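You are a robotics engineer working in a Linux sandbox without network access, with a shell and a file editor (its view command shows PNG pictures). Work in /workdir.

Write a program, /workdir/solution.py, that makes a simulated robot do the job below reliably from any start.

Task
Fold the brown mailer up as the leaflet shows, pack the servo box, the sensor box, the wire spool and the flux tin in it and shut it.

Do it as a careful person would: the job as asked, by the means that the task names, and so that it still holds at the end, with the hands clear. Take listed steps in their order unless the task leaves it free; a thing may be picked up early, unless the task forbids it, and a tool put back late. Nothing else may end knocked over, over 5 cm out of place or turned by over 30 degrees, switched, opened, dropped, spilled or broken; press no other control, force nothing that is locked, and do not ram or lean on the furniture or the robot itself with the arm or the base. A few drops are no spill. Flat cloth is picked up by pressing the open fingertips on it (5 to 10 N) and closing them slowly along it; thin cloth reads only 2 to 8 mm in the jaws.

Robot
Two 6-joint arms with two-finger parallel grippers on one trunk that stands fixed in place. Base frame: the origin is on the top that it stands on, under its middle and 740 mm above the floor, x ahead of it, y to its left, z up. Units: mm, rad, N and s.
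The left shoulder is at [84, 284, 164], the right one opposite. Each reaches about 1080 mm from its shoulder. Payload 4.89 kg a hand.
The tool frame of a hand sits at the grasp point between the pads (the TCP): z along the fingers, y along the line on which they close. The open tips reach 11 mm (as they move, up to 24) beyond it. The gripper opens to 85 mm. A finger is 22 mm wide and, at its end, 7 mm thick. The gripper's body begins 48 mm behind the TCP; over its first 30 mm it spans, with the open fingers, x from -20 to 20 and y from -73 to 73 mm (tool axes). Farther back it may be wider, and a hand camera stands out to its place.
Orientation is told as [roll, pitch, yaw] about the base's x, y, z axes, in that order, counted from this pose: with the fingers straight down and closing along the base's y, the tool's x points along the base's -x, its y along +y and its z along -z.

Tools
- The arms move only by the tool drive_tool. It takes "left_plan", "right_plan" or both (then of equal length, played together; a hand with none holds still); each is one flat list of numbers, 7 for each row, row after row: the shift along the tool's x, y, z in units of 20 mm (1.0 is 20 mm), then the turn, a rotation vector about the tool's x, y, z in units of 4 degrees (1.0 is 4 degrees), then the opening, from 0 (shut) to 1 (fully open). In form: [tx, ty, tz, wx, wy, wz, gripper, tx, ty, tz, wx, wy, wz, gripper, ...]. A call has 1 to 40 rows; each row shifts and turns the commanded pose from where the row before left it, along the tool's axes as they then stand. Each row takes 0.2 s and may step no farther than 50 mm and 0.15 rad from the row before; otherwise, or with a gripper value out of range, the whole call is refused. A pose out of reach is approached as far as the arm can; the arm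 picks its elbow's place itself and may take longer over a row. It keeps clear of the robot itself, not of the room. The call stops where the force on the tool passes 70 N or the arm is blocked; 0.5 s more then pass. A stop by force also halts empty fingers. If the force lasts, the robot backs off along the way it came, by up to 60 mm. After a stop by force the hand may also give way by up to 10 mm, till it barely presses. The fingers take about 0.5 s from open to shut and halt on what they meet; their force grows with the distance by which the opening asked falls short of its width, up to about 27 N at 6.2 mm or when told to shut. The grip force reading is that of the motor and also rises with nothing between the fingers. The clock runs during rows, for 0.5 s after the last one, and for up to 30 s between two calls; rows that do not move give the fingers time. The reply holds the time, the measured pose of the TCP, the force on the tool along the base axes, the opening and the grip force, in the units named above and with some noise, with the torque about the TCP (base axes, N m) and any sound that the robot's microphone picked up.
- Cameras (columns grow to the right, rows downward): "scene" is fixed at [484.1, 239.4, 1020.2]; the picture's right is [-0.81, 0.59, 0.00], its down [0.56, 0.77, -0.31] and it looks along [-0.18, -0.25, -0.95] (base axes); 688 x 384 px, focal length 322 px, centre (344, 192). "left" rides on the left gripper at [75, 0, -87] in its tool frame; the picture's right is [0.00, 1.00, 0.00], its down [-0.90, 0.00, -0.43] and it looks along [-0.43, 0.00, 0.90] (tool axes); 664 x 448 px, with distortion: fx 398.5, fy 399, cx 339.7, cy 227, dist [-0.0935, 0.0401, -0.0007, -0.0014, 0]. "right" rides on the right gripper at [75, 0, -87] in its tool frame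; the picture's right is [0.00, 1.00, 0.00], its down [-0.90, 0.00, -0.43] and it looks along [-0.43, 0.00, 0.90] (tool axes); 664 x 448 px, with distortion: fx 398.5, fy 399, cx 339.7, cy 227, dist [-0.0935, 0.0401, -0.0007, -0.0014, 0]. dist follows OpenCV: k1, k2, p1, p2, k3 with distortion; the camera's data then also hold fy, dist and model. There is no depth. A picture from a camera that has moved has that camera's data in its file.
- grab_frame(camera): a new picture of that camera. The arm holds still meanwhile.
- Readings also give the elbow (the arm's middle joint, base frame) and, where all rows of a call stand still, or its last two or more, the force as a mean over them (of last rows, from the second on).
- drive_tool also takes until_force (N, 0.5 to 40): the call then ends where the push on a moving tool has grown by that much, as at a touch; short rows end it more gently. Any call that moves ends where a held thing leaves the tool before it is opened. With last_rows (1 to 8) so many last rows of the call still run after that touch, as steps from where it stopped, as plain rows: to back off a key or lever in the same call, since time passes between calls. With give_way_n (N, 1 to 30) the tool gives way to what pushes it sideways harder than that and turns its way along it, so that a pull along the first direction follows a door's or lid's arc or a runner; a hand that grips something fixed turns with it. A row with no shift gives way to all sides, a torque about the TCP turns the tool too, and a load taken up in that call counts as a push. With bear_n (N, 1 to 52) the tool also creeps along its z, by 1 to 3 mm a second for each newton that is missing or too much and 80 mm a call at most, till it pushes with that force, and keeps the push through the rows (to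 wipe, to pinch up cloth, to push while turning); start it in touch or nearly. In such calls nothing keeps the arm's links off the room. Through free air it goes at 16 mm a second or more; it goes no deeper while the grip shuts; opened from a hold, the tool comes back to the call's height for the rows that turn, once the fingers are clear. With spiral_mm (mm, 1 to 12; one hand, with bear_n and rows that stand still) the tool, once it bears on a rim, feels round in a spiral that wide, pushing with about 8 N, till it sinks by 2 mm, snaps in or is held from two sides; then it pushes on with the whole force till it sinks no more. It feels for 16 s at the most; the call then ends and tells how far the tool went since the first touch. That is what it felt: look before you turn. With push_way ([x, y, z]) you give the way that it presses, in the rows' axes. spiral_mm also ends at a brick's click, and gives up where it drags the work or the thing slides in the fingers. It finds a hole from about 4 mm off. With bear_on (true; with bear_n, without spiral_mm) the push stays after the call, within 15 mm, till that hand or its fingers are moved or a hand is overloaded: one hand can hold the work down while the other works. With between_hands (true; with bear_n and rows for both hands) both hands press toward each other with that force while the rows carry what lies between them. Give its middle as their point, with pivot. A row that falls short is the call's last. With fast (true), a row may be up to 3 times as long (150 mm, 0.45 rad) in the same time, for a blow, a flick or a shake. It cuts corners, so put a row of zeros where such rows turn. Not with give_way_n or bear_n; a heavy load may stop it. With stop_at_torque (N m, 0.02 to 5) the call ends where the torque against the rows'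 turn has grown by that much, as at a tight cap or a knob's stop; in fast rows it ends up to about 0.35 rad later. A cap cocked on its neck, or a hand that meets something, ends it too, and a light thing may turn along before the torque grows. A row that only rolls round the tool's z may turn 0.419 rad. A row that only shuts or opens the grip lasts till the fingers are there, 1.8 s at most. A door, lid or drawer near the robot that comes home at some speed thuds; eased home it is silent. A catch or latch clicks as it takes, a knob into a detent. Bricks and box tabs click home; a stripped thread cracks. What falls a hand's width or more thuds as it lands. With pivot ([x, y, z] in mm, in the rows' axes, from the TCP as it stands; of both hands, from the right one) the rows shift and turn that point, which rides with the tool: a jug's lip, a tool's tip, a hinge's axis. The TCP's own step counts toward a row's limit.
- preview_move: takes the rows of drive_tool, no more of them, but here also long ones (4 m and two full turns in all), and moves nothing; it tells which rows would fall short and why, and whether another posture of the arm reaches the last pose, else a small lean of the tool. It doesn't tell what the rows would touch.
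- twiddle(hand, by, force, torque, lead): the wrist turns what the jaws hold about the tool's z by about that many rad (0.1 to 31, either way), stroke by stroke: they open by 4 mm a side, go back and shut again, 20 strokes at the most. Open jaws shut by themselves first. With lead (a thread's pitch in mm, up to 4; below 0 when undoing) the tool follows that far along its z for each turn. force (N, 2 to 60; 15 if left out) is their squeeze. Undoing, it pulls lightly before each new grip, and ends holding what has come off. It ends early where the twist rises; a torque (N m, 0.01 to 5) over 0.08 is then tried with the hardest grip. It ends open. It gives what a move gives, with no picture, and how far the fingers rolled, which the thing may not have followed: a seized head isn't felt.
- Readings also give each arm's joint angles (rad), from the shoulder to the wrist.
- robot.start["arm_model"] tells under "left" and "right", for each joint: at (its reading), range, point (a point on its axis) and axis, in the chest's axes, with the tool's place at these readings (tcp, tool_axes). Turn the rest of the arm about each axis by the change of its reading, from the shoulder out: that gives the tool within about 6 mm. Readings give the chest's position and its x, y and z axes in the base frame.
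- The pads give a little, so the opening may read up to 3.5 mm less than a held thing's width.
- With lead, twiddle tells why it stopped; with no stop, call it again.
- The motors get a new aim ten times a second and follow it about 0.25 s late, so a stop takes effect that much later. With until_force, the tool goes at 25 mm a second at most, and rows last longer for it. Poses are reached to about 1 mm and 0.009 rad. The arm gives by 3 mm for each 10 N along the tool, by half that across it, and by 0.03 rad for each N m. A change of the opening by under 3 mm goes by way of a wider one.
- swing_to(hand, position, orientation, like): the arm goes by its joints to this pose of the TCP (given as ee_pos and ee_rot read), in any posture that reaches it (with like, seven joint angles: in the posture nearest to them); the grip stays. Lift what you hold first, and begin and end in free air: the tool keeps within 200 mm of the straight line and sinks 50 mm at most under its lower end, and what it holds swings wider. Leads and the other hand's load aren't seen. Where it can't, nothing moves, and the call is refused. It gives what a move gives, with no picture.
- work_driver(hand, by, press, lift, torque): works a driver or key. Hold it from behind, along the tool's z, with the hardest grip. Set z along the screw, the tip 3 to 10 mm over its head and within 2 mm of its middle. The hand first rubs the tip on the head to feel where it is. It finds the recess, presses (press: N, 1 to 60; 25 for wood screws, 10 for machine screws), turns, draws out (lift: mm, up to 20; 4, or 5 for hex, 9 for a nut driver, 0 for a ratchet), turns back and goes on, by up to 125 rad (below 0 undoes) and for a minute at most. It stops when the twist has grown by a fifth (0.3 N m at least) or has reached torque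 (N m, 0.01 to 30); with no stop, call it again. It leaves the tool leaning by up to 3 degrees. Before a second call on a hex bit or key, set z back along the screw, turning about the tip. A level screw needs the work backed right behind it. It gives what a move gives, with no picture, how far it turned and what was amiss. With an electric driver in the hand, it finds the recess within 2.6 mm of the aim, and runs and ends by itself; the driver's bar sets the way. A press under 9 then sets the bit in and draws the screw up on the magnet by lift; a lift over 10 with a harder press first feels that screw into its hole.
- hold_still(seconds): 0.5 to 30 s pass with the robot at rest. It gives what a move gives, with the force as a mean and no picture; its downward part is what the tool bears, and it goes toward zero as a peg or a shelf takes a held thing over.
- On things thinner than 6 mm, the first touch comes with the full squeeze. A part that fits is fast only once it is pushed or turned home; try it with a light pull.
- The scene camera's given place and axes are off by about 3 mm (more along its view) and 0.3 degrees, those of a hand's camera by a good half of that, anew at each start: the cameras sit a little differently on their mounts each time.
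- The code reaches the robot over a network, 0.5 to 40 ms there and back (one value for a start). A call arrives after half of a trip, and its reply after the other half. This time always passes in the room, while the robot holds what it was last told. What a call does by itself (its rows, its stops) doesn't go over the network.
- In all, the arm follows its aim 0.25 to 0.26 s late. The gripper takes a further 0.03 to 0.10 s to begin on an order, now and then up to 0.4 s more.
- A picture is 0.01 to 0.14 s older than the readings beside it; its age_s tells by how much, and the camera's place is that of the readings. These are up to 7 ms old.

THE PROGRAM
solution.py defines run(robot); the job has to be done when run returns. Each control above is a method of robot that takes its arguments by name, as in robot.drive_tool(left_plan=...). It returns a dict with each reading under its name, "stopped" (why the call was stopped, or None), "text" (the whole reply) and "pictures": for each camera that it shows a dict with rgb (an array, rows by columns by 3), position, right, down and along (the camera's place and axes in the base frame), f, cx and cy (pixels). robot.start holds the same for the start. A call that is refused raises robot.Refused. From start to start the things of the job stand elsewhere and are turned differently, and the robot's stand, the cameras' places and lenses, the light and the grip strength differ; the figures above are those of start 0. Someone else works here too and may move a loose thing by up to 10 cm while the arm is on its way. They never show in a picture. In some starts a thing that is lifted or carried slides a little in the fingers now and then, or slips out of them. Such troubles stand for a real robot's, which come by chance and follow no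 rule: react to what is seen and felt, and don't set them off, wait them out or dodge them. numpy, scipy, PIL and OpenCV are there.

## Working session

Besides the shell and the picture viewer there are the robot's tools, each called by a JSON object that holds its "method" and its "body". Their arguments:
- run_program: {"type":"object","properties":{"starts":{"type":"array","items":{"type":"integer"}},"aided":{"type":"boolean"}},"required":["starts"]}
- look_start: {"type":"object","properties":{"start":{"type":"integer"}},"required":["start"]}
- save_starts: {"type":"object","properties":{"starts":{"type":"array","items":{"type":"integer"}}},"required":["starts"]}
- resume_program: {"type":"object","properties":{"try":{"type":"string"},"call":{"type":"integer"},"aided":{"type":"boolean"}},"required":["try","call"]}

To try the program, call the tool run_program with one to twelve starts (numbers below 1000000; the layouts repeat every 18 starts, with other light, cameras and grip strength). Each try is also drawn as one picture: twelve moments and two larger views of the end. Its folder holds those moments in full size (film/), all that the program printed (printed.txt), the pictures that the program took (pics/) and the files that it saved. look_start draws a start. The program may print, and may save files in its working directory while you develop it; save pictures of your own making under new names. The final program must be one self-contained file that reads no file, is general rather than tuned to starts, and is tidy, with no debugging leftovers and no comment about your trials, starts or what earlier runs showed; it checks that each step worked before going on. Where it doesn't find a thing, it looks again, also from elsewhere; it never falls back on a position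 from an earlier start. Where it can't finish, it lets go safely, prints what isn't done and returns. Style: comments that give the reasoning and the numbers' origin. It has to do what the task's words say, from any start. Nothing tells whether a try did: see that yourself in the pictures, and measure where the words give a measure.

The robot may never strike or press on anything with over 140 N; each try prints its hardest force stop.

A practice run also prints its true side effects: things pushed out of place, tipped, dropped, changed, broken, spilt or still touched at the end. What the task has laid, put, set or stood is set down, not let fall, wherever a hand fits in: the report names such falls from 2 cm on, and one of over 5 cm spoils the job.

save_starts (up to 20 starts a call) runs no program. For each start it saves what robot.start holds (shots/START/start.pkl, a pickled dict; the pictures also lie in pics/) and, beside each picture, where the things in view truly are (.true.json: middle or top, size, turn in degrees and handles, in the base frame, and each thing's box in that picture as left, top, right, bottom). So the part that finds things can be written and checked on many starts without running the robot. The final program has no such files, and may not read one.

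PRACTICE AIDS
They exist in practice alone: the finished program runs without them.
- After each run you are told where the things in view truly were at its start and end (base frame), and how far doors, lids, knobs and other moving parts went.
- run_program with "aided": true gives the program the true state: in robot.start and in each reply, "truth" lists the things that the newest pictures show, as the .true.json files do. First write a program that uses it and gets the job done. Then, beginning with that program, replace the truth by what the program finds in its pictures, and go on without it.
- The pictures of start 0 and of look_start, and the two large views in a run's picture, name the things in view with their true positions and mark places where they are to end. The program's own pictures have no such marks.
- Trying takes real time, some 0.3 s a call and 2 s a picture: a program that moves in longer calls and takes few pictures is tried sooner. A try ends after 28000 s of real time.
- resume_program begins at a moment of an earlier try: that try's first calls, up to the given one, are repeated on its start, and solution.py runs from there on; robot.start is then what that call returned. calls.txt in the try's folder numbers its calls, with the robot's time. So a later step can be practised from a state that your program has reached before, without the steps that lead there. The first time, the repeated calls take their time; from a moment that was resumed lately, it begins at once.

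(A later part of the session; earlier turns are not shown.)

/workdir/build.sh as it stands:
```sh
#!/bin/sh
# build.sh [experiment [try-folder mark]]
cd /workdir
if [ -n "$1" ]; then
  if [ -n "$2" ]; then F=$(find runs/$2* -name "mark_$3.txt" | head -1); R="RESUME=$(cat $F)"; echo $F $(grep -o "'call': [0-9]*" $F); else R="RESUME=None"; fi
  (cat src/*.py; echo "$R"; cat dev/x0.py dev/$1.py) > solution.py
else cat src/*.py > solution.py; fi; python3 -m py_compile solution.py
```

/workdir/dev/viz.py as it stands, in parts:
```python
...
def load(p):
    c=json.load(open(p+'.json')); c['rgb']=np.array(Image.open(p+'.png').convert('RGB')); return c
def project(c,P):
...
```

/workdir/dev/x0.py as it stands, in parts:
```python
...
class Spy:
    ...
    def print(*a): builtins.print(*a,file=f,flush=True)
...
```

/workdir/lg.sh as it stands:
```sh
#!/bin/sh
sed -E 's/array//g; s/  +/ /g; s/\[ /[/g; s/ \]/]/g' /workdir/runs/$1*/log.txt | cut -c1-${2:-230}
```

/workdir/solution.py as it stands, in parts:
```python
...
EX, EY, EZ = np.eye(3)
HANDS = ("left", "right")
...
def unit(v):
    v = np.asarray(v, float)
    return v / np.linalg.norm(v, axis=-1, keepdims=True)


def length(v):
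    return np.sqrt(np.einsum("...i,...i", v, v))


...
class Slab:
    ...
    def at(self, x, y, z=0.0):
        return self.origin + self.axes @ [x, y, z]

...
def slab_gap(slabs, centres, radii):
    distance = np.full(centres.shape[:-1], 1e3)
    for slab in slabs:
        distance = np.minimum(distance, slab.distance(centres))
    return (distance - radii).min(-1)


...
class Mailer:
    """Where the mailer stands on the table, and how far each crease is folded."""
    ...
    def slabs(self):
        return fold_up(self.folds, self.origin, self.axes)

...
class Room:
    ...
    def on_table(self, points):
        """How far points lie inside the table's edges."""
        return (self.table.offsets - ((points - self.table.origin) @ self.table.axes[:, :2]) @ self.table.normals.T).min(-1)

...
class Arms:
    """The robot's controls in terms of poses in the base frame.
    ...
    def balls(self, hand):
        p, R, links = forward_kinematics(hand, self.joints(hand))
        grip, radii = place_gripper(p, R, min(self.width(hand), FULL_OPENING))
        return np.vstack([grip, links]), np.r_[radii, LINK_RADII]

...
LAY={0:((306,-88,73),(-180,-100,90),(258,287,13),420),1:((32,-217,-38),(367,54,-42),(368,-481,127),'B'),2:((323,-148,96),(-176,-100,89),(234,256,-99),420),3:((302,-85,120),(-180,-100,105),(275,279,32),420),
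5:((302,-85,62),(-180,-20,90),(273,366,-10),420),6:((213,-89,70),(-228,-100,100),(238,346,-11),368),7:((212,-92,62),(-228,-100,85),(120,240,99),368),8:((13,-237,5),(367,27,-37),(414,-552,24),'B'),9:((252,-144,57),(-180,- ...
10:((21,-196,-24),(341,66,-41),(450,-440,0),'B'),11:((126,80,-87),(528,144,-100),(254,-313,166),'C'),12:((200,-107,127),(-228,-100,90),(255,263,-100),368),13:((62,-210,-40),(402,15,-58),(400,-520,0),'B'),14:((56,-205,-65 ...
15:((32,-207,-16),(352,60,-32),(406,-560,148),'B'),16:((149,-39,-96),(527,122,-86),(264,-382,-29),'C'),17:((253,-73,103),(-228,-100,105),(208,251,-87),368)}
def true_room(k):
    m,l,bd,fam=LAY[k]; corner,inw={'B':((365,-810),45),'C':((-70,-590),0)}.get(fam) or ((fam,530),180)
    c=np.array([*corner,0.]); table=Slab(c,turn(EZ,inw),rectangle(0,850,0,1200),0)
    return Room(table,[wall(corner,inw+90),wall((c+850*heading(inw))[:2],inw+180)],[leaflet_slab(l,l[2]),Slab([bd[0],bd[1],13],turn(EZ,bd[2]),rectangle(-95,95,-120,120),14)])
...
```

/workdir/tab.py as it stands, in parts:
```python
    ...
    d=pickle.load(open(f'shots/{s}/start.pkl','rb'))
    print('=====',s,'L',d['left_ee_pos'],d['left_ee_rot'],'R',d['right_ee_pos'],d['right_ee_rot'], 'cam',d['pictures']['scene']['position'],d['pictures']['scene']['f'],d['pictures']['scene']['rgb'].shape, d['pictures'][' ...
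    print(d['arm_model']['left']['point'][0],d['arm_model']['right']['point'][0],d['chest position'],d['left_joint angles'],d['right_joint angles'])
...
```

```bash
cd /workdir; ./lg.sh 041 190 | grep -n "click"; ./lg.sh 041 190 | sed -n '/STAGE shut/,$p'
```

```text
25: #331 l t703 [-90.7 -18.4 36.4] F [3.6 -0.7 12.6] w9.2 t-=80 i-=99 H [-1.1 -1.4 0.4] [0. 0.] 158.0 ['heard: click, click']
== STAGE shut 416
task 0.2s 0.0s (-2.1, 'left', ([0. , 127.1, 211.1]), ([0., 0., -100.]), (([-106.8, 0. , 73.5]), ([50. , -0. , -86.6])))
truth [278.0, -48.0, 2.0] 113.0 front=89 back=88 lid=-30 tuck=58 fe+?=89 be+?=89 w+?=92 o+?=89 t+?=91 i+?=87 fe-=89 be-=89 w-=94 o-=90 t-=83 i-=95
 #425 l t916 [0.8 141.6 218.7] F [-0.5 0.1 1.3] w46.0 H [-0.7 3.1 29.7] [0. 0.] 113.0 
 #426 l t917 [1.7 125.8 210.9] F [-0.2 -0.4 -0.6] w46.0 lid=-28 tuck=59 H [-0.2 3.2 30.2] [0. 0.] 113.0 
 #427 l t918 [1.9 112. 212.2] F [1. -0.2 0.1] w46.0 lid=-22 tuck=62 H [-1.4 2.9 29.9] [0. 0.] 113.0 
 #428 l t920 [1.6 98.5 211.] F [-0.2 0.6 0.] w46.0 lid=-18 tuck=66 H [-1.2 2.5 30.1] [0. 0.] 113.0 
 #429 l t921 [1.2 83.9 210.8] F [-0.4 0.3 0.4] w45.7 lid=-12 tuck=68 H [-1.3 2.7 30.1] [0. 0.] 113.0 
 #430 l t922 [1. 69.4 209.4] F [0.5 0.9 0.7] w45.7 lid=-6 tuck=69 H [-0.9 2.9 30.4] [0. 0.] 113.0 
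 #431 l t923 [0.4 55.7 205.8] F [-0.3 1.2 1.2] w45.7 tuck=72 H [-0.8 1.5 30.2] [-0.4 -0.9] 113.0 
 #432 l t924 [0.5 41.8 199.7] F [0.6 1.2 1.4] w45.7 lid=5 tuck=74 H [-1.5 2.8 30.1] [-0.4 -0.9] 113.0 
 #433 l t925 [1.2 29.2 193.5] F [-0.4 -0.9 1.4] w45.7 lid=11 tuck=75 H [-0. 2.5 29.5] [-0.4 -0.9] 113.0 
 #434 l t926 [1.3 14.9 183.8] F [-0.2 -0.8 1.3] w45.7 lid=19 tuck=77 H [-0.9 2.7 29.9] [-0.4 -0.9] 113.0 
 #435 l t928 [1.8 1.4 172.9] F [1.1 -1.3 2.6] w45.7 lid=26 tuck=79 H [-0.5 3.5 28.7] [-0.4 -0.9] 113.0 
 #436 l t929 [1.8 -3.6 157.8] F [-0.2 -0.8 3.1] w46.5 lid=31 tuck=92 H [-0.5 2.8 29.4] [-0.4 -0.9] 113.0 
 #437 l t930 [-0.1 -8.5 142.4] F [1.4 -0.9 3.3] w46.5 lid=38 tuck=101 H [-0.2 3.4 30.2] [-0.4 -0.9] 113.0 
 #438 l t931 [0.1 -7.2 129.1] F [-1.1 -1.9 4.8] w47.3 lid=43 tuck=114 H [-1. 2.7 29.3] [-0.4 -0.9] 113.0 
 #439 l t932 [0. -10.2 125.] F [0.8 -1.3 3.7] w47.3 lid=46 tuck=115 H [-1. 3.9 29.2] [-0.4 -0.9] 113.0 
 #440 l t933 [-0.3 -16.8 117.5] F [-0.9 -0.3 3.1] w47.3 lid=52 H [-1.6 1.4 28.9] [-0.4 -0.9] 113.0 
 #441 l t934 [-0.2 -16.9 117.6] F [0.3 -0.4 2.3] w47.3 H [-0.3 2.1 28.3] [-0.4 -0.9] 113.0 
 #442 l t935 [0. -21.6 110.1] F [-0.6 -0.8 3.9] w47.6 lid=57 H [-0.9 2.1 29.1] [-0.4 -0.9] 113.0 
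 #443 l t936 [0.6 -25.8 104.1] F [-3.6 -2.8 2.6] w47.6 lid=61 H [-1.4 2.6 28.2] [-0.4 -0.9] 113.0 
 #444 l t937 [0.4 -29.5 96.9] F [-0.7 -1.8 3.8] w47.6 lid=66 H [-1.8 2.1 28.4] [-0.4 -0.9] 113.0 
 #445 l t938 [0.6 -30.3 94.5] F [-2.3 -1.1 3.5] w47.6 lid=68 H [-2.3 2.8 28.4] [-0.4 -0.9] 113.0 
 #446 l t939 [1.2 -39.9 97.6] F [-0.4 0.4 0.8] w47.6 lid=65 tuck=104 H [-1.6 2.4 28.7] [0.5 -1.3] 113.0 
 #447 l t940 [1.7 -43.8 99.4] F [1. -0.3 2.9] w46.6 H [-1.7 -0.1 6.8] [1.3 0.5] 114.0 stopped in row 3 (left hand): the held thing left the tool; the comman 
 #448 l t941 [-1.4 -44.4 101.2] F [0.5 1.3 1.3] w46.6 lid=64 H [-1.4 -0.9 6.3] [0.9 -0.4] 113.0 
 #449 l t942 [-0.2 -51.9 103.4] F [1. 0. 0.4] w45.9 H [-0.5 -0.4 5.6] [2.5 -4.3] 111.0 
 #450 l t944 [-1.6 -54.3 95.7] F [1.5 1.3 2.5] w46.3 lid=70 tuck=102 H [0.1 -0. 4.3] [2.5 -4.3] 111.0 
 #451 l t945 [-0.5 -56.3 89.] F [-0.6 -0.6 2.2] w46.3 lid=75 tuck=100 H [-1.1 -0.2 4.3] [2.5 -4.3] 111.0 
 #452 l t946 [0.8 -58.1 79.4] F [-1.1 1.9 1.8] w46.3 lid=83 tuck=95 H [-0.5 -0.4 5.] [3.4 -4.7] 111.0 
 #453 l t947 [-0.2 -57.4 71.] F [0.6 -1.8 3.1] w45.8 front=89 lid=89 tuck=89 H [-1.6 -0.3 5.3] [3.4 -4.7] 111.0 
 #454 l t948 [-0.4 -57.4 69.] F [1.3 -0.3 5.1] w46.3 lid=91 tuck=88 H [-2.1 -0.8 3.6] [3.4 -4.7] 111.0 
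 #455 l t949 [-0.3 -57.6 68.8] F [-1. -0.7 7.6] w46.9 H [-0.4 -0.4 5.3] [3.4 -4.7] 111.0 
 #456 l t950 [-0.3 -57.1 68.8] F [0.5 -2. 8.4] w46.9 H [-0.9 -0.3 5.2] [3.4 -4.7] 111.0 
 #457 l t952 [-0.4 -56.7 68.3] F [1.6 -2.1 10.6] w47.3 H [-0.7 -0.4 4.8] [3.4 -4.7] 111.0 
 #458 l t964 [-0.5 -56.7 68.3] F [1.3 -1.9 10.6] w47.3 H [-0.5 -0.1 4.5] [3.4 -4.7] 111.0 
 #459 l t965 [0.1 -57.1 69.3] F [-0.7 -0.6 1.5] w46.2 H [-0.8 0.6 5.4] [3.4 -4.7] 111.0 
 #460 l t966 [-0.1 -57.2 72.5] F [-0.5 -0.5 0.] w46.2 H [-0.5 0.3 4.9] [3.4 -4.7] 111.0 
 #461 l t968 [-0.4 -57.6 120.7] F [-0.8 0.6 -0.7] w46.2 t+=91 H [-0.7 0.2 4.6] [3.4 -4.7] 111.0 
 #462 l t968 [-0.3 -58. 137.3] F [0. 0.1 0.1] w46.2 H [-1.2 0.1 4.3] [3.4 -4.7] 111.0 
truth [281.0, -43.0, 2.0] 111.0 front=89 back=91 lid=91 tuck=88 fe+?=89 be+?=89 w+?=92 o+?=89 t+?=91 i+?=87 fe-=89 be-=89 w-=94 o-=90 t-=83 i-=95
== STAGE home 466
truth [280.0, -43.0, 2.0] 111.0 front=89 back?=91 lid=91 tuck=88 fe+?=89 be+?=89 w+=92 o+?=89 t+=91 i+=88 fe-=89 be-?=89 w-=94 o-=89 t-=83 i-=95
== STAGE fin 471
```

```bash
cd /workdir
python3 - <<'EOF'
import cv2,numpy as np,glob,os
S=sorted(int(x) for x in os.listdir('shots'))
ims=[]
for s in S:
    im=cv2.imread(f'shots/{s}/pics/000_scene.png'); im=cv2.resize(im,(430,240),interpolation=cv2.INTER_AREA); cv2.putText(im,str(s),(4,18),0,.6,(0,255,255),2); ims.append(im)
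cv2.imwrite('pics/sheet_scene.png',np.vstack([np.hstack(ims[i:i+4]) for i in range(0,20,4)]))
print(S)
EOF
cat dev/viz.py; cat shots/0/pics/000_left.json; ls runs/036*/pics | head -20; ls runs/*/pics/*.png | wc -l; ls runs/*/pics/*.true.json | wc -l
```

```text
[0, 1, 2, 3, 5, 6, 7, 8, 9, 10, 11, 12, 14, 15, 16, 17, 18, 19, 31, 49]
import json,numpy as np,cv2
from PIL import Image
def load(p):
    c=json.load(open(p+'.json')); c['rgb']=np.array(Image.open(p+'.png').convert('RGB')); return c
def project(c,P):
    P=np.asarray(P,float); d=P-np.array(c['position'])
    z=d@np.array(c['along']); x=d@np.array(c['right'])/z; y=d@np.array(c['down'])/z
    bad=z<1
    if 'dist' in c:
        k1,k2,p1,p2,k3=c['dist']; r=x*x+y*y; bad=bad|(r>1.6); f=1+k1*r+k2*r*r+k3*r**3
        x,y=x*f+2*p1*x*y+p2*(r+2*x*x),y*f+p1*(r+2*y*y)+2*p2*x*y
    uv=np.stack([c['cx']+c['f']*x,c['cy']+c.get('fy',c['f'])*y],-1)
    uv[bad]=-1000
    return uv
def rect(c,O,U,V,ur,vr,res):
    u=np.arange(ur[0],ur[1],res); v=np.arange(vr[1],vr[0],-res)
    P=np.array(O,float)+u[None,:,None]*np.array(U)+v[:,None,None]*np.array(V)
    uv=project(c,P).astype(np.float32)
    return cv2.remap(c['rgb'],uv[...,0]-.5,uv[...,1]-.5,cv2.INTER_CUBIC)
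def grid(im,ur,vr,res,step,col=(255,255,0)):
    im=im.copy(); o=im.copy()
    for u in np.arange(np.ceil(ur[0]/step)*step,ur[1],step):
        x=int(round((u-ur[0])/res)); cv2.line(o,(x,0),(x,im.shape[0]),col,1); cv2.putText(im,str(int(u)),(x+1,10),0,.35,col)
    for v in np.arange(np.ceil(vr[0]/step)*step,vr[1],step):
        y=int(round((vr[1]-v)/res)); cv2.line(o,(0,y),(im.shape[1],y),col,1); cv2.putText(im,str(int(v)),(0,y-1),0,.35,col)
    return cv2.addWeighted(im,.75,o,.25,0)
{"position": [262.7, 333.8, 391.8], "right": [0.0003, 1.0, 0.0005], "down": [0.903, -0.0005, 0.4297], "along": [0.4297, 0.0003, -0.903], "f": 398.5, "cx": 339.7, "cy": 227.0, "fy": 399.0, "dist": [-0.0935, 0.0401, -0.0007, -0.0014, 0], "model": "radial", "age_s": 0.026}212_left.json
212_left.png
220_left.json
220_left.png
239_right.json
239_right.png
277_right.json
277_right.png
278_scene.json
278_scene.png
279_left.json
279_left.png
280_right.json
280_right.png
310_right.json
310_right.png
343_right.json
343_right.png
344_scene.json
344_scene.png
100
0ls: cannot access 'runs/*/pics/*.true.json': No such file or directory
```

View /workdir/pics/sheet_scene.png

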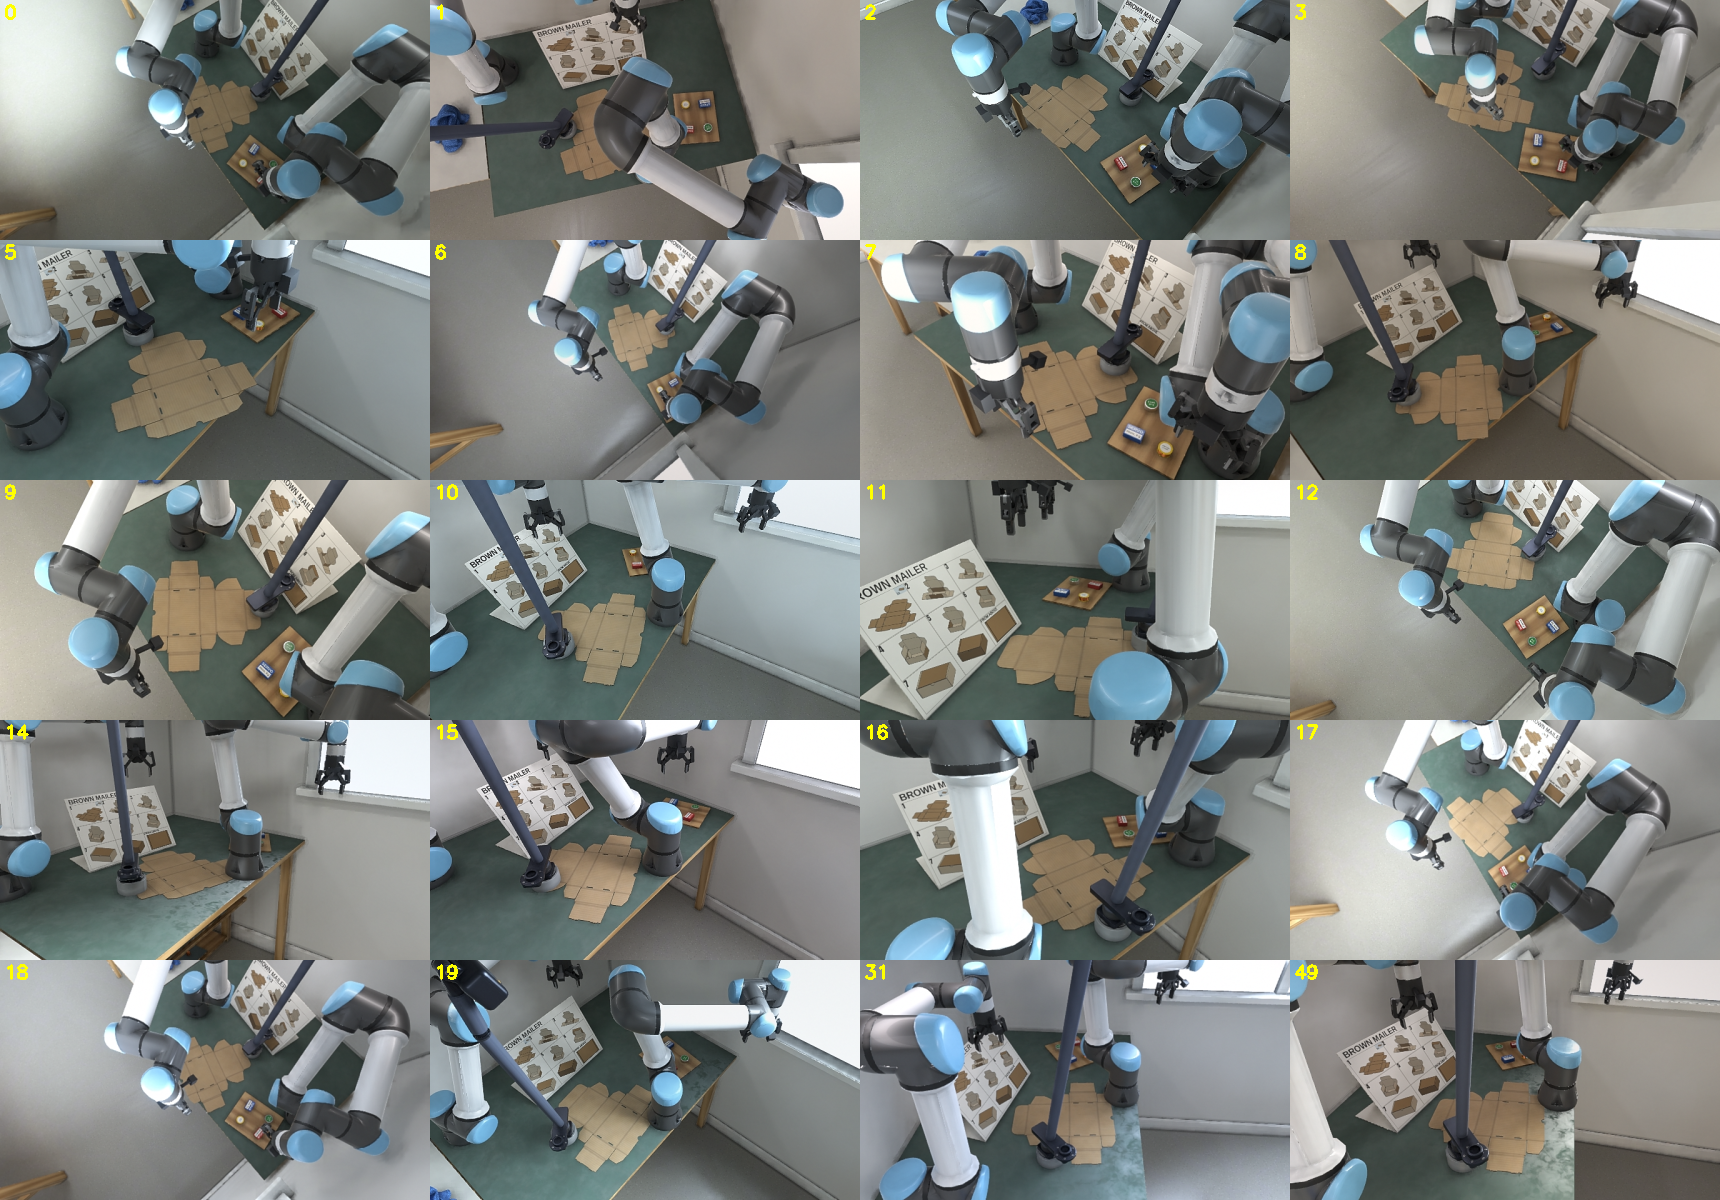

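```bash
cd /workdir; python3 - <<'EOF'
import cv2,numpy as np,glob,os
F=[f for r in ('030','033','036','037','041') for f in sorted(glob.glob(f'runs/{r}*/pics/*.png')) if 'scene' not in f]
print(len(F)); F=F[::max(1,len(F)//12)][:12]; print(F)
ims=[]
for f in F:
    im=cv2.imread(f); im=cv2.resize(im,(498,336),interpolation=cv2.INTER_AREA); cv2.putText(im,f[5:8]+f[-14:-4],(4,18),0,.5,(0,255,255),1); ims.append(im)
cv2.imwrite('pics/sheet_hand.png',np.vstack([np.hstack(ims[i:i+3]) for i in range(0,12,3)]))
EOF
```

```text
27
['runs/033_start2/pics/213_right.png', 'runs/036_start2/pics/212_left.png', 'runs/036_start2/pics/239_right.png', 'runs/036_start2/pics/279_left.png', 'runs/036_start2/pics/310_right.png', 'runs/036_start2/pics/345_left.png', 'runs/037_start2/pics/360_left.png', 'runs/037_start2/pics/388_right.png', 'runs/037_start2/pics/421_right.png', 'runs/037_start2/pics/464_left.png', 'runs/041_start2/pics/392_left.png', 'runs/041_start2/pics/437_left.png']
```

View /workdir/pics/sheet_hand.png

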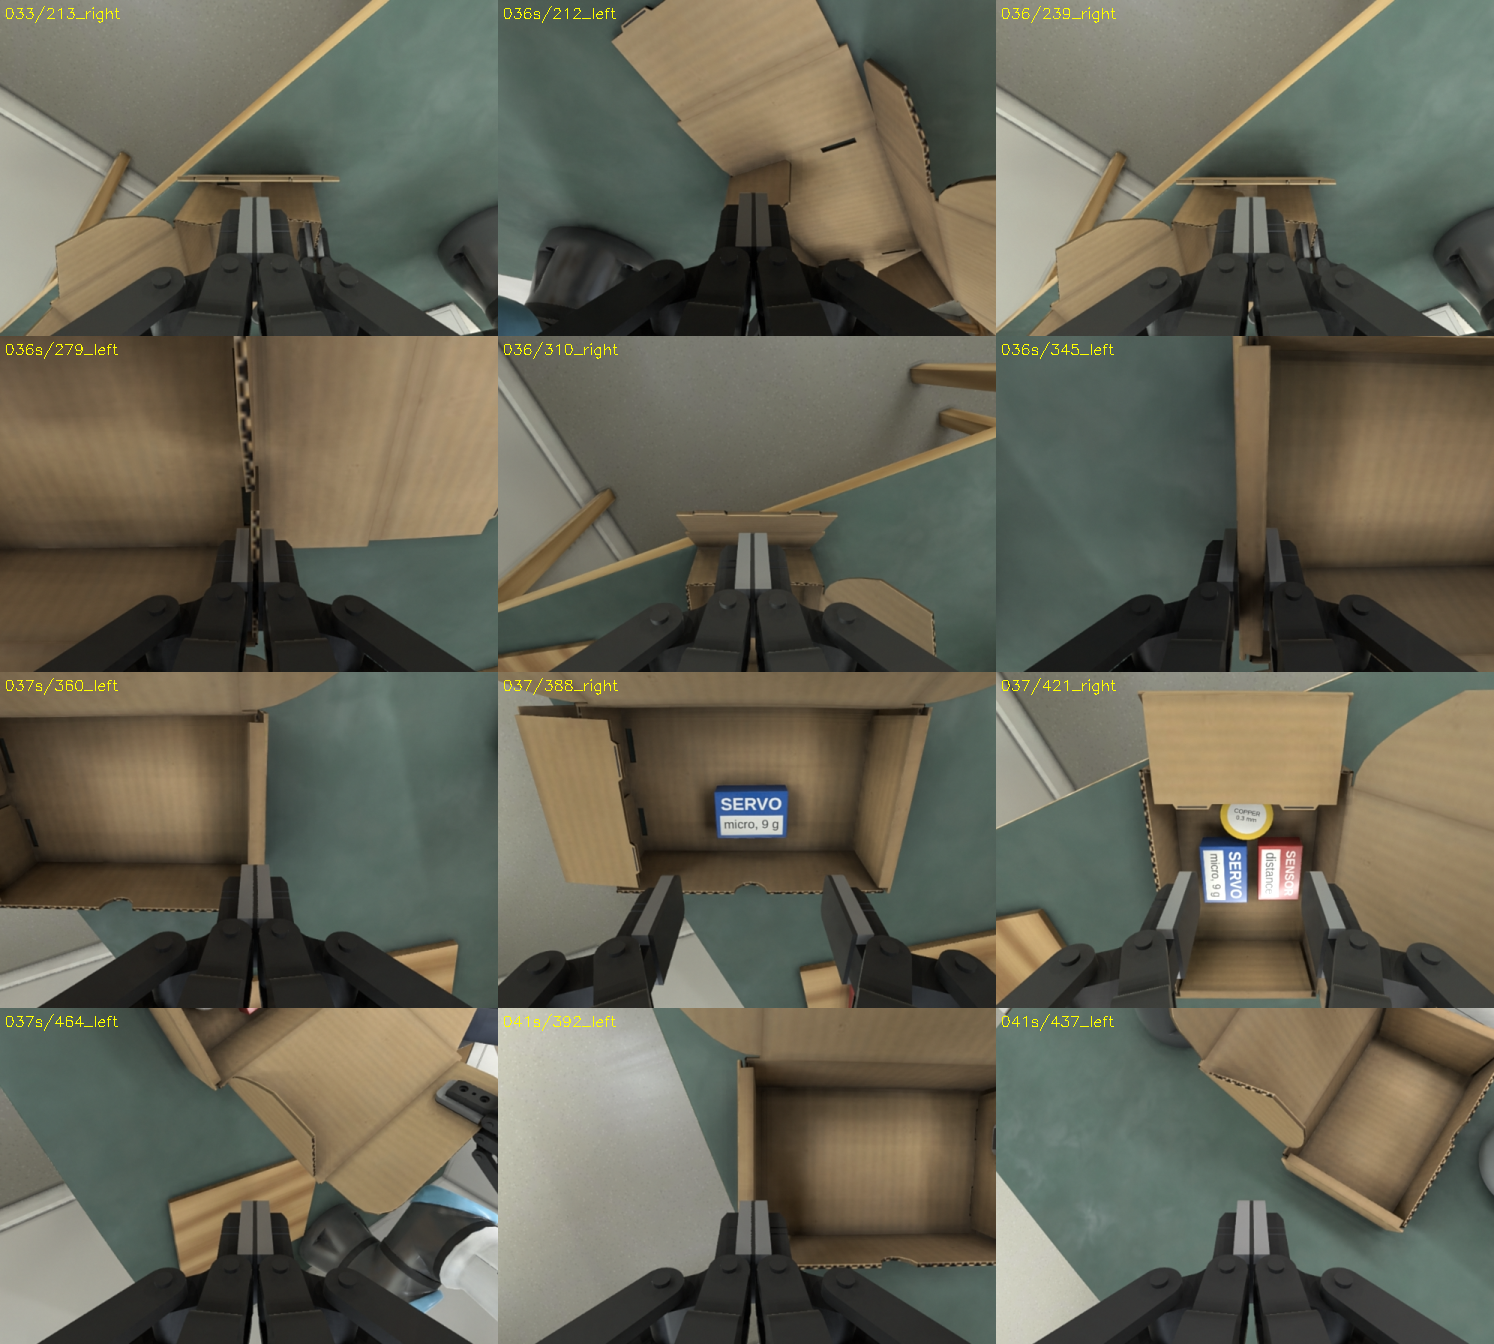

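```bash
cd /workdir; export OMP_NUM_THREADS=1 OPENBLAS_NUM_THREADS=1; ./build.sh x3; cat > dev/c1.py <<'EOF'
import sys; sys.path[:0]=['/workdir','/workdir/dev']
from solution import *
import pickle,json,os,viz
class R: pass
for s in sorted(int(x) for x in os.listdir('/workdir/shots')):
    st=pickle.load(open(f'/workdir/shots/{s}/start.pkl','rb')); r=R(); r.start=st; arms=Arms(r); k=s%18; room=true_room(k); M=Mailer(*LAY[k][0])
    out=[]
    for cam,c in st['pictures'].items():
        im=cv2.blur(c['rgb'].astype(np.float32),(3,3))+4
        B=np.vstack([np.column_stack(arms.balls(h)) for h in HANDS])
        def col(P,occl=True):
            uv=viz.project(c,P); ok=(uv>2).all(1)&(uv[:,0]<im.shape[1]-2)&(uv[:,1]<im.shape[0]-2)
            o=np.array(c['position']); d=unit(P-o); b=B[length(B[:,:3]-o)>B[:,3]+5]; t=(b[:,:3]-o)@d.T; dist=np.sqrt(np.maximum(length(b[:,:3]-o)[:,None]**2-t*t,0))
            if occl: ok&=~((dist<b[:,3:]+8)&(t>0)).any(0)
            if ok.sum()<15: return '        -        '
            v=im[uv[ok,1].astype(int),uv[ok,0].astype(int)]; l=np.log(v); return '%3d %5.2f %5.2f  '%(np.median(v[:,1]),np.median(l[:,1]-l[:,0]),np.median(l[:,2]-l[:,1]))
        rng=np.random.default_rng(0); P=np.c_[rng.uniform(-900,900,(6000,2)),np.zeros(6000)]
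        free=slab_gap(list(M.slabs().values())+room.things,P[:,None],np.zeros(1))>30
        ot=room.on_table(P); card=slab_gap(M.slabs().values(),P[:,None]+EZ,np.zeros(1))<-.5
        bd=room.things[1]; Q=np.array([bd.at(x,y,-5) for x,y in rng.uniform([-90,-110],[90,110],(200,2))])
        out.append(cam[0]+' T '+col(P[free&(ot>20)])+'C '+col(P[card])+'B '+col(Q)+'O '+col(P[(ot<-30)&(ot>-200)]))
    for o in out: print('%2d'%s,o)
EOF
python3 dev/c1.py
```

```text
 0 s T  73  0.18 -0.09  C 104 -0.13 -0.27  B  88 -0.17 -0.32  O 138  0.03 -0.04  
 0 r T         -        C 154 -0.13 -0.28  B         -        O 171  0.01 -0.06  
 0 l T  67  0.20 -0.10  C 128 -0.11 -0.28  B  99 -0.18 -0.32  O 167  0.03 -0.06  
 1 s T  76  0.10 -0.09  C 114 -0.21 -0.26  B  87 -0.26 -0.31  O 141 -0.05 -0.06  
 1 r T  66  0.13 -0.09  C         -        B  90 -0.24 -0.28  O 154 -0.04 -0.06  
 1 l T  68  0.07 -0.10  C         -        B         -        O 147 -0.08 -0.06  
 2 s T  88  0.19 -0.04  C 124 -0.11 -0.22  B 104 -0.16 -0.25  O 120  0.04 -0.02  
 2 r T         -        C         -        B         -        O 109  0.00 -0.08  
 2 l T  60  0.17 -0.09  C         -        B  93 -0.20 -0.32  O 136 -0.00 -0.07  
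 3 s T  83  0.12 -0.08  C 121 -0.16 -0.26  B  98 -0.23 -0.31  O 133 -0.03 -0.07  
 3 r T  95  0.17 -0.06  C 144 -0.13 -0.25  B 116 -0.21 -0.32  O 158 -0.00 -0.07  
 3 l T  64  0.19 -0.07  C 125 -0.12 -0.23  B  99 -0.19 -0.29  O 149  0.02 -0.05  
 5 s T  78  0.20 -0.05  C 118 -0.12 -0.23  B  85 -0.19 -0.32  O 136  0.05 -0.01  
 5 r T  98  0.17 -0.07  C 119 -0.17 -0.27  B         -        O 127 -0.01 -0.04  
 5 l T  87  0.21 -0.07  C         -        B  89 -0.16 -0.29  O 160  0.05 -0.02  
 6 s T 110  0.15 -0.04  C 146 -0.13 -0.21  B 120 -0.18 -0.27  O 130  0.00 -0.01  
 6 r T         -        C         -        B         -        O 172  0.04 -0.02  
 6 l T 116  0.20 -0.03  C 168 -0.11 -0.20  B 114 -0.17 -0.25  O 144  0.02 -0.01  
 7 s T  95  0.04 -0.09  C 127 -0.18 -0.28  B 112 -0.23 -0.33  O 141 -0.03 -0.07  
 7 r T         -        C         -        B         -        O 172  0.01 -0.03  
 7 l T  71  0.15 -0.07  C         -        B  93 -0.22 -0.29  O 147 -0.02 -0.03  
 8 s T  75  0.11 -0.12  C 111 -0.21 -0.30  B  84 -0.26 -0.38  O 125 -0.06 -0.10  
 8 r T  72  0.12 -0.10  C         -        B  97 -0.23 -0.31  O 151 -0.04 -0.09  
 8 l T 106 -0.03 -0.10  C         -        B         -        O 122 -0.04 -0.07  
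 9 s T 104  0.12 -0.10  C 136 -0.17 -0.29  B 116 -0.21 -0.34  O 168 -0.02 -0.07  
 9 r T         -        C         -        B         -        O 141 -0.00 -0.07  
 9 l T  88  0.17 -0.10  C         -        B         -        O 168 -0.00 -0.07  
10 s T  93  0.22 -0.04  C 142 -0.09 -0.21  B  98 -0.19 -0.32  O 155  0.07  0.01  
10 r T  92  0.23 -0.04  C         -        B 112 -0.15 -0.27  O 183  0.08  0.00  
10 l T 168 -0.03 -0.09  C         -        B         -        O 251 -0.03 -0.05  
11 s T 100  0.02 -0.08  C 121 -0.13 -0.26  B  89 -0.20 -0.33  O 133  0.02 -0.05  
11 r T  74  0.14 -0.11  C         -        B 115 -0.20 -0.30  O 135 -0.02 -0.06  
11 l T  89  0.22 -0.08  C 138 -0.09 -0.26  B 111 -0.13 -0.32  O 188  0.06 -0.04  
12 s T 113  0.16 -0.06  C 156 -0.13 -0.24  B 126 -0.19 -0.31  O 149  0.01 -0.06  
12 r T         -        C         -        B         -        O 156  0.02 -0.05  
12 l T  78  0.17 -0.08  C         -        B 116 -0.20 -0.31  O 155  0.00 -0.06  
14 s T  80  0.15 -0.06  C 108 -0.16 -0.24  B  99 -0.19 -0.30  O 126 -0.00 -0.03  
14 r T  62  0.20 -0.07  C         -        B  83 -0.19 -0.29  O 149  0.02 -0.02  
14 l T 150  0.09 -0.02  C 131 -0.07 -0.21  B         -        O 154  0.08  0.00  
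15 s T  90  0.15 -0.03  C 123 -0.15 -0.20  B  92 -0.22 -0.26  O 122 -0.02 -0.01  
15 r T 111  0.16 -0.05  C         -        B 125 -0.20 -0.30  O 162 -0.00 -0.01  
15 l T  91  0.16 -0.07  C         -        B         -        O 185  0.01 -0.03  
16 s T  77  0.18 -0.07  C 117 -0.15 -0.25  B  85 -0.21 -0.32  O 139  0.02 -0.02  
16 r T  81  0.16 -0.08  C         -        B 106 -0.20 -0.27  O 148  0.01 -0.03  
16 l T 132 -0.00 -0.08  C         -        B         -        O 201 -0.01 -0.04  
17 s T 139  0.14 -0.05  C 186 -0.12 -0.21  B 134 -0.21 -0.28  O 181 -0.00 -0.02  
17 r T         -        C         -        B         -        O 190  0.04  0.02  
17 l T  61  0.14 -0.02  C 173 -0.11 -0.18  B 104 -0.19 -0.28  O 156  0.01 -0.01  
18 s T  93  0.15 -0.04  C 131 -0.15 -0.23  B 105 -0.20 -0.27  O 167  0.01  0.01  
18 r T         -        C 133 -0.13 -0.23  B         -        O 153  0.03 -0.01  
18 l T  69  0.20 -0.05  C         -        B 102 -0.17 -0.26  O 163  0.04 -0.00  
19 s T  91  0.20 -0.03  C 131 -0.09 -0.20  B  84 -0.16 -0.26  O 116  0.03 -0.01  
19 r T  84  0.20 -0.05  C         -        B 114 -0.18 -0.26  O 156  0.03 -0.02  
19 l T  91  0.22 -0.03  C         -        B         -        O 161  0.07  0.01  
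31 s T 103  0.16  0.00  C 116 -0.14 -0.19  B  78  0.04  0.15  O 142  0.03  0.03  
31 r T  61  0.27  0.06  C         -        B  76 -0.10 -0.17  O 128  0.11  0.10  
31 l T 130  0.01 -0.02  C         -        B         -        O 164 -0.00 -0.01  
49 s T  88  0.04 -0.06  C 111 -0.18 -0.24  B  72 -0.25 -0.32  O 139 -0.04 -0.05  
49 r T  64  0.16 -0.06  C         -        B  76 -0.20 -0.27  O 135 -0.01 -0.06  
49 l T 147  0.01 -0.04  C         -        B         -        O 223  0.01 -0.01  
```

```bash
cd /workdir; python3 - <<'EOF'
import cv2,numpy as np,glob,os
S=sorted(int(x) for x in os.listdir('shots'))
ims=[]
for s in S:
  for c in ('left','right'):
    im=cv2.imread(f'shots/{s}/pics/000_{c}.png'); im=cv2.resize(im,(222,150),interpolation=cv2.INTER_AREA); cv2.putText(im,str(s)+c[0],(4,14),0,.5,(0,255,255),1); ims.append(im)
cv2.imwrite('pics/sheet_hand0.png',np.vstack([np.hstack(ims[i:i+8]) for i in range(0,40,8)]))
import pickle
for s in S:
    st=pickle.load(open(f'shots/{s}/start.pkl','rb')); c=st['pictures']['scene']; print(s,np.round(st['left_ee_pos']),np.round(st['right_ee_pos']),st['left_ee_rot'],np.round(st['left_elbow']),np.round(st['right_elbow']),np.round(c['position']),round(c['f']),c['rgb'].shape,'dist' in c,round(st['pictures']['left']['f']))
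EOF
```

```text
0 [338. 334. 305.] [474.  25. 291.] [0.0, 0.0, 0.0] [-169.  372.  521.] [ 140. -356.  578.] [ 484.  239. 1020.] 322 (384, 688, 3) False 398
1 [470. -65. 269.] [ 205. -783.  271.] [0.0, 0.0, 0.0] [160. 334. 570.] [  63. -300.  572.] [  51. -405. 1126.] 392 (384, 688, 3) False 398
2 [337. 334. 288.] [557. -64. 293.] [0.0, 0.0, 0.0] [-168.  370.  516.] [ 154. -371.  578.] [632. 334. 894.] 367 (384, 688, 3) False 398
3 [307. 362. 319.] [387.  34. 331.] [0.0, 0.0, 0.0] [-192.  324.  492.] [  98. -381.  589.] [ 612.  335. 1350.] 518 (384, 688, 3) False 398
5 [294. 373. 252.] [475.   3. 339.] [0.002, -0.002, 0.0] [-207.  297.  468.] [ 130. -369.  579.] [ 723. -475.  767.] 503 (384, 688, 3) False 398
6 [306. 363. 305.] [474.  24. 272.] [0.0, 0.0, 0.0] [-197.  324.  489.] [ 145. -356.  575.] [ 381.  286. 1089.] 295 (384, 688, 3) False 398
7 [282. 382. 281.] [468.  76. 273.] [0.0, 0.0, 0.0] [-209.  275.  459.] [ 166. -326.  565.] [657. 419. 807.] 523 (384, 688, 3) False 398
8 [473. -38. 302.] [ 205. -786.  260.] [0.0, 0.0, 0.0] [147. 349. 574.] [  64. -305.  574.] [-852. -341.  943.] 528 (384, 688, 3) False 398
9 [302. 366. 333.] [474.  19. 248.] [0.002, -0.002, 0.0] [-193.  318.  489.] [ 143. -353.  577.] [385. 246. 996.] 466 (384, 688, 3) False 398
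10 [388. -20. 246.] [ 163. -804.  278.] [0.0, 0.0, 0.0] [ 97. 382. 587.] [  75. -305.  571.] [-593. -144.  744.] 393 (384, 688, 3) False 398
11 [386. -44. 317.] [ 391. -402.  276.] [0.0, 0.0, 0.0] [101. 377. 586.] [-113. -348.  545.] [ 75. 799. 541.] 521 (384, 688, 3) False 398
12 [402. 391. 320.] [474.  -7. 257.] [0.0, 0.0, 0.0] [-105.  357.  550.] [ 127. -369.  579.] [ 415.  232. 1039.] 357 (384, 688, 3) False 398
14 [386. -36. 339.] [ 196. -826.  272.] [0.0, 0.0, 0.0] [ 97. 382. 584.] [  66. -342.  583.] [-1057.   -92.   553.] 528 (384, 688, 3) False 398
15 [386. -43. 302.] [ 343. -502.  246.] [0.0, 0.0, 0.0] [101. 374. 586.] [-104. -261.  520.] [-647. -294.  672.] 412 (384, 688, 3) False 398
16 [475. -11. 265.] [ 337. -449.  275.] [0.0, 0.0, 0.002] [139. 362. 580.] [-139. -276.  510.] [-358.  401.  691.] 500 (384, 688, 3) False 398
17 [316. 354. 321.] [474.  28. 254.] [0.0, 0.0, 0.0] [-188.  344.  500.] [ 148. -352.  573.] [ 318.  308. 1053.] 318 (384, 688, 3) False 398
18 [298. 369. 254.] [474.  19. 299.] [0.0, 0.0, 0.0] [-206.  309.  478.] [ 139. -360.  576.] [ 438.  192. 1043.] 313 (384, 688, 3) False 398
19 [560. -37. 323.] [ 205. -785.  291.] [0.0, 0.0, 0.0] [203. 324. 553.] [  62. -296.  571.] [-631. -286. 1228.] 521 (384, 688, 3) False 398
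31 [387. -27. 266.] [ 196. -826.  266.] [0.0, 0.0, 0.0] [ 95. 380. 586.] [  66. -343.  582.] [-603.  407.  953.] 528 (384, 688, 3) False 398
49 [386. -39. 281.] [ 196. -826.  272.] [0.0, 0.0, 0.0] [101. 376. 583.] [  65. -340.  582.] [-493.  182.  660.] 427 (384, 688, 3) False 398
```

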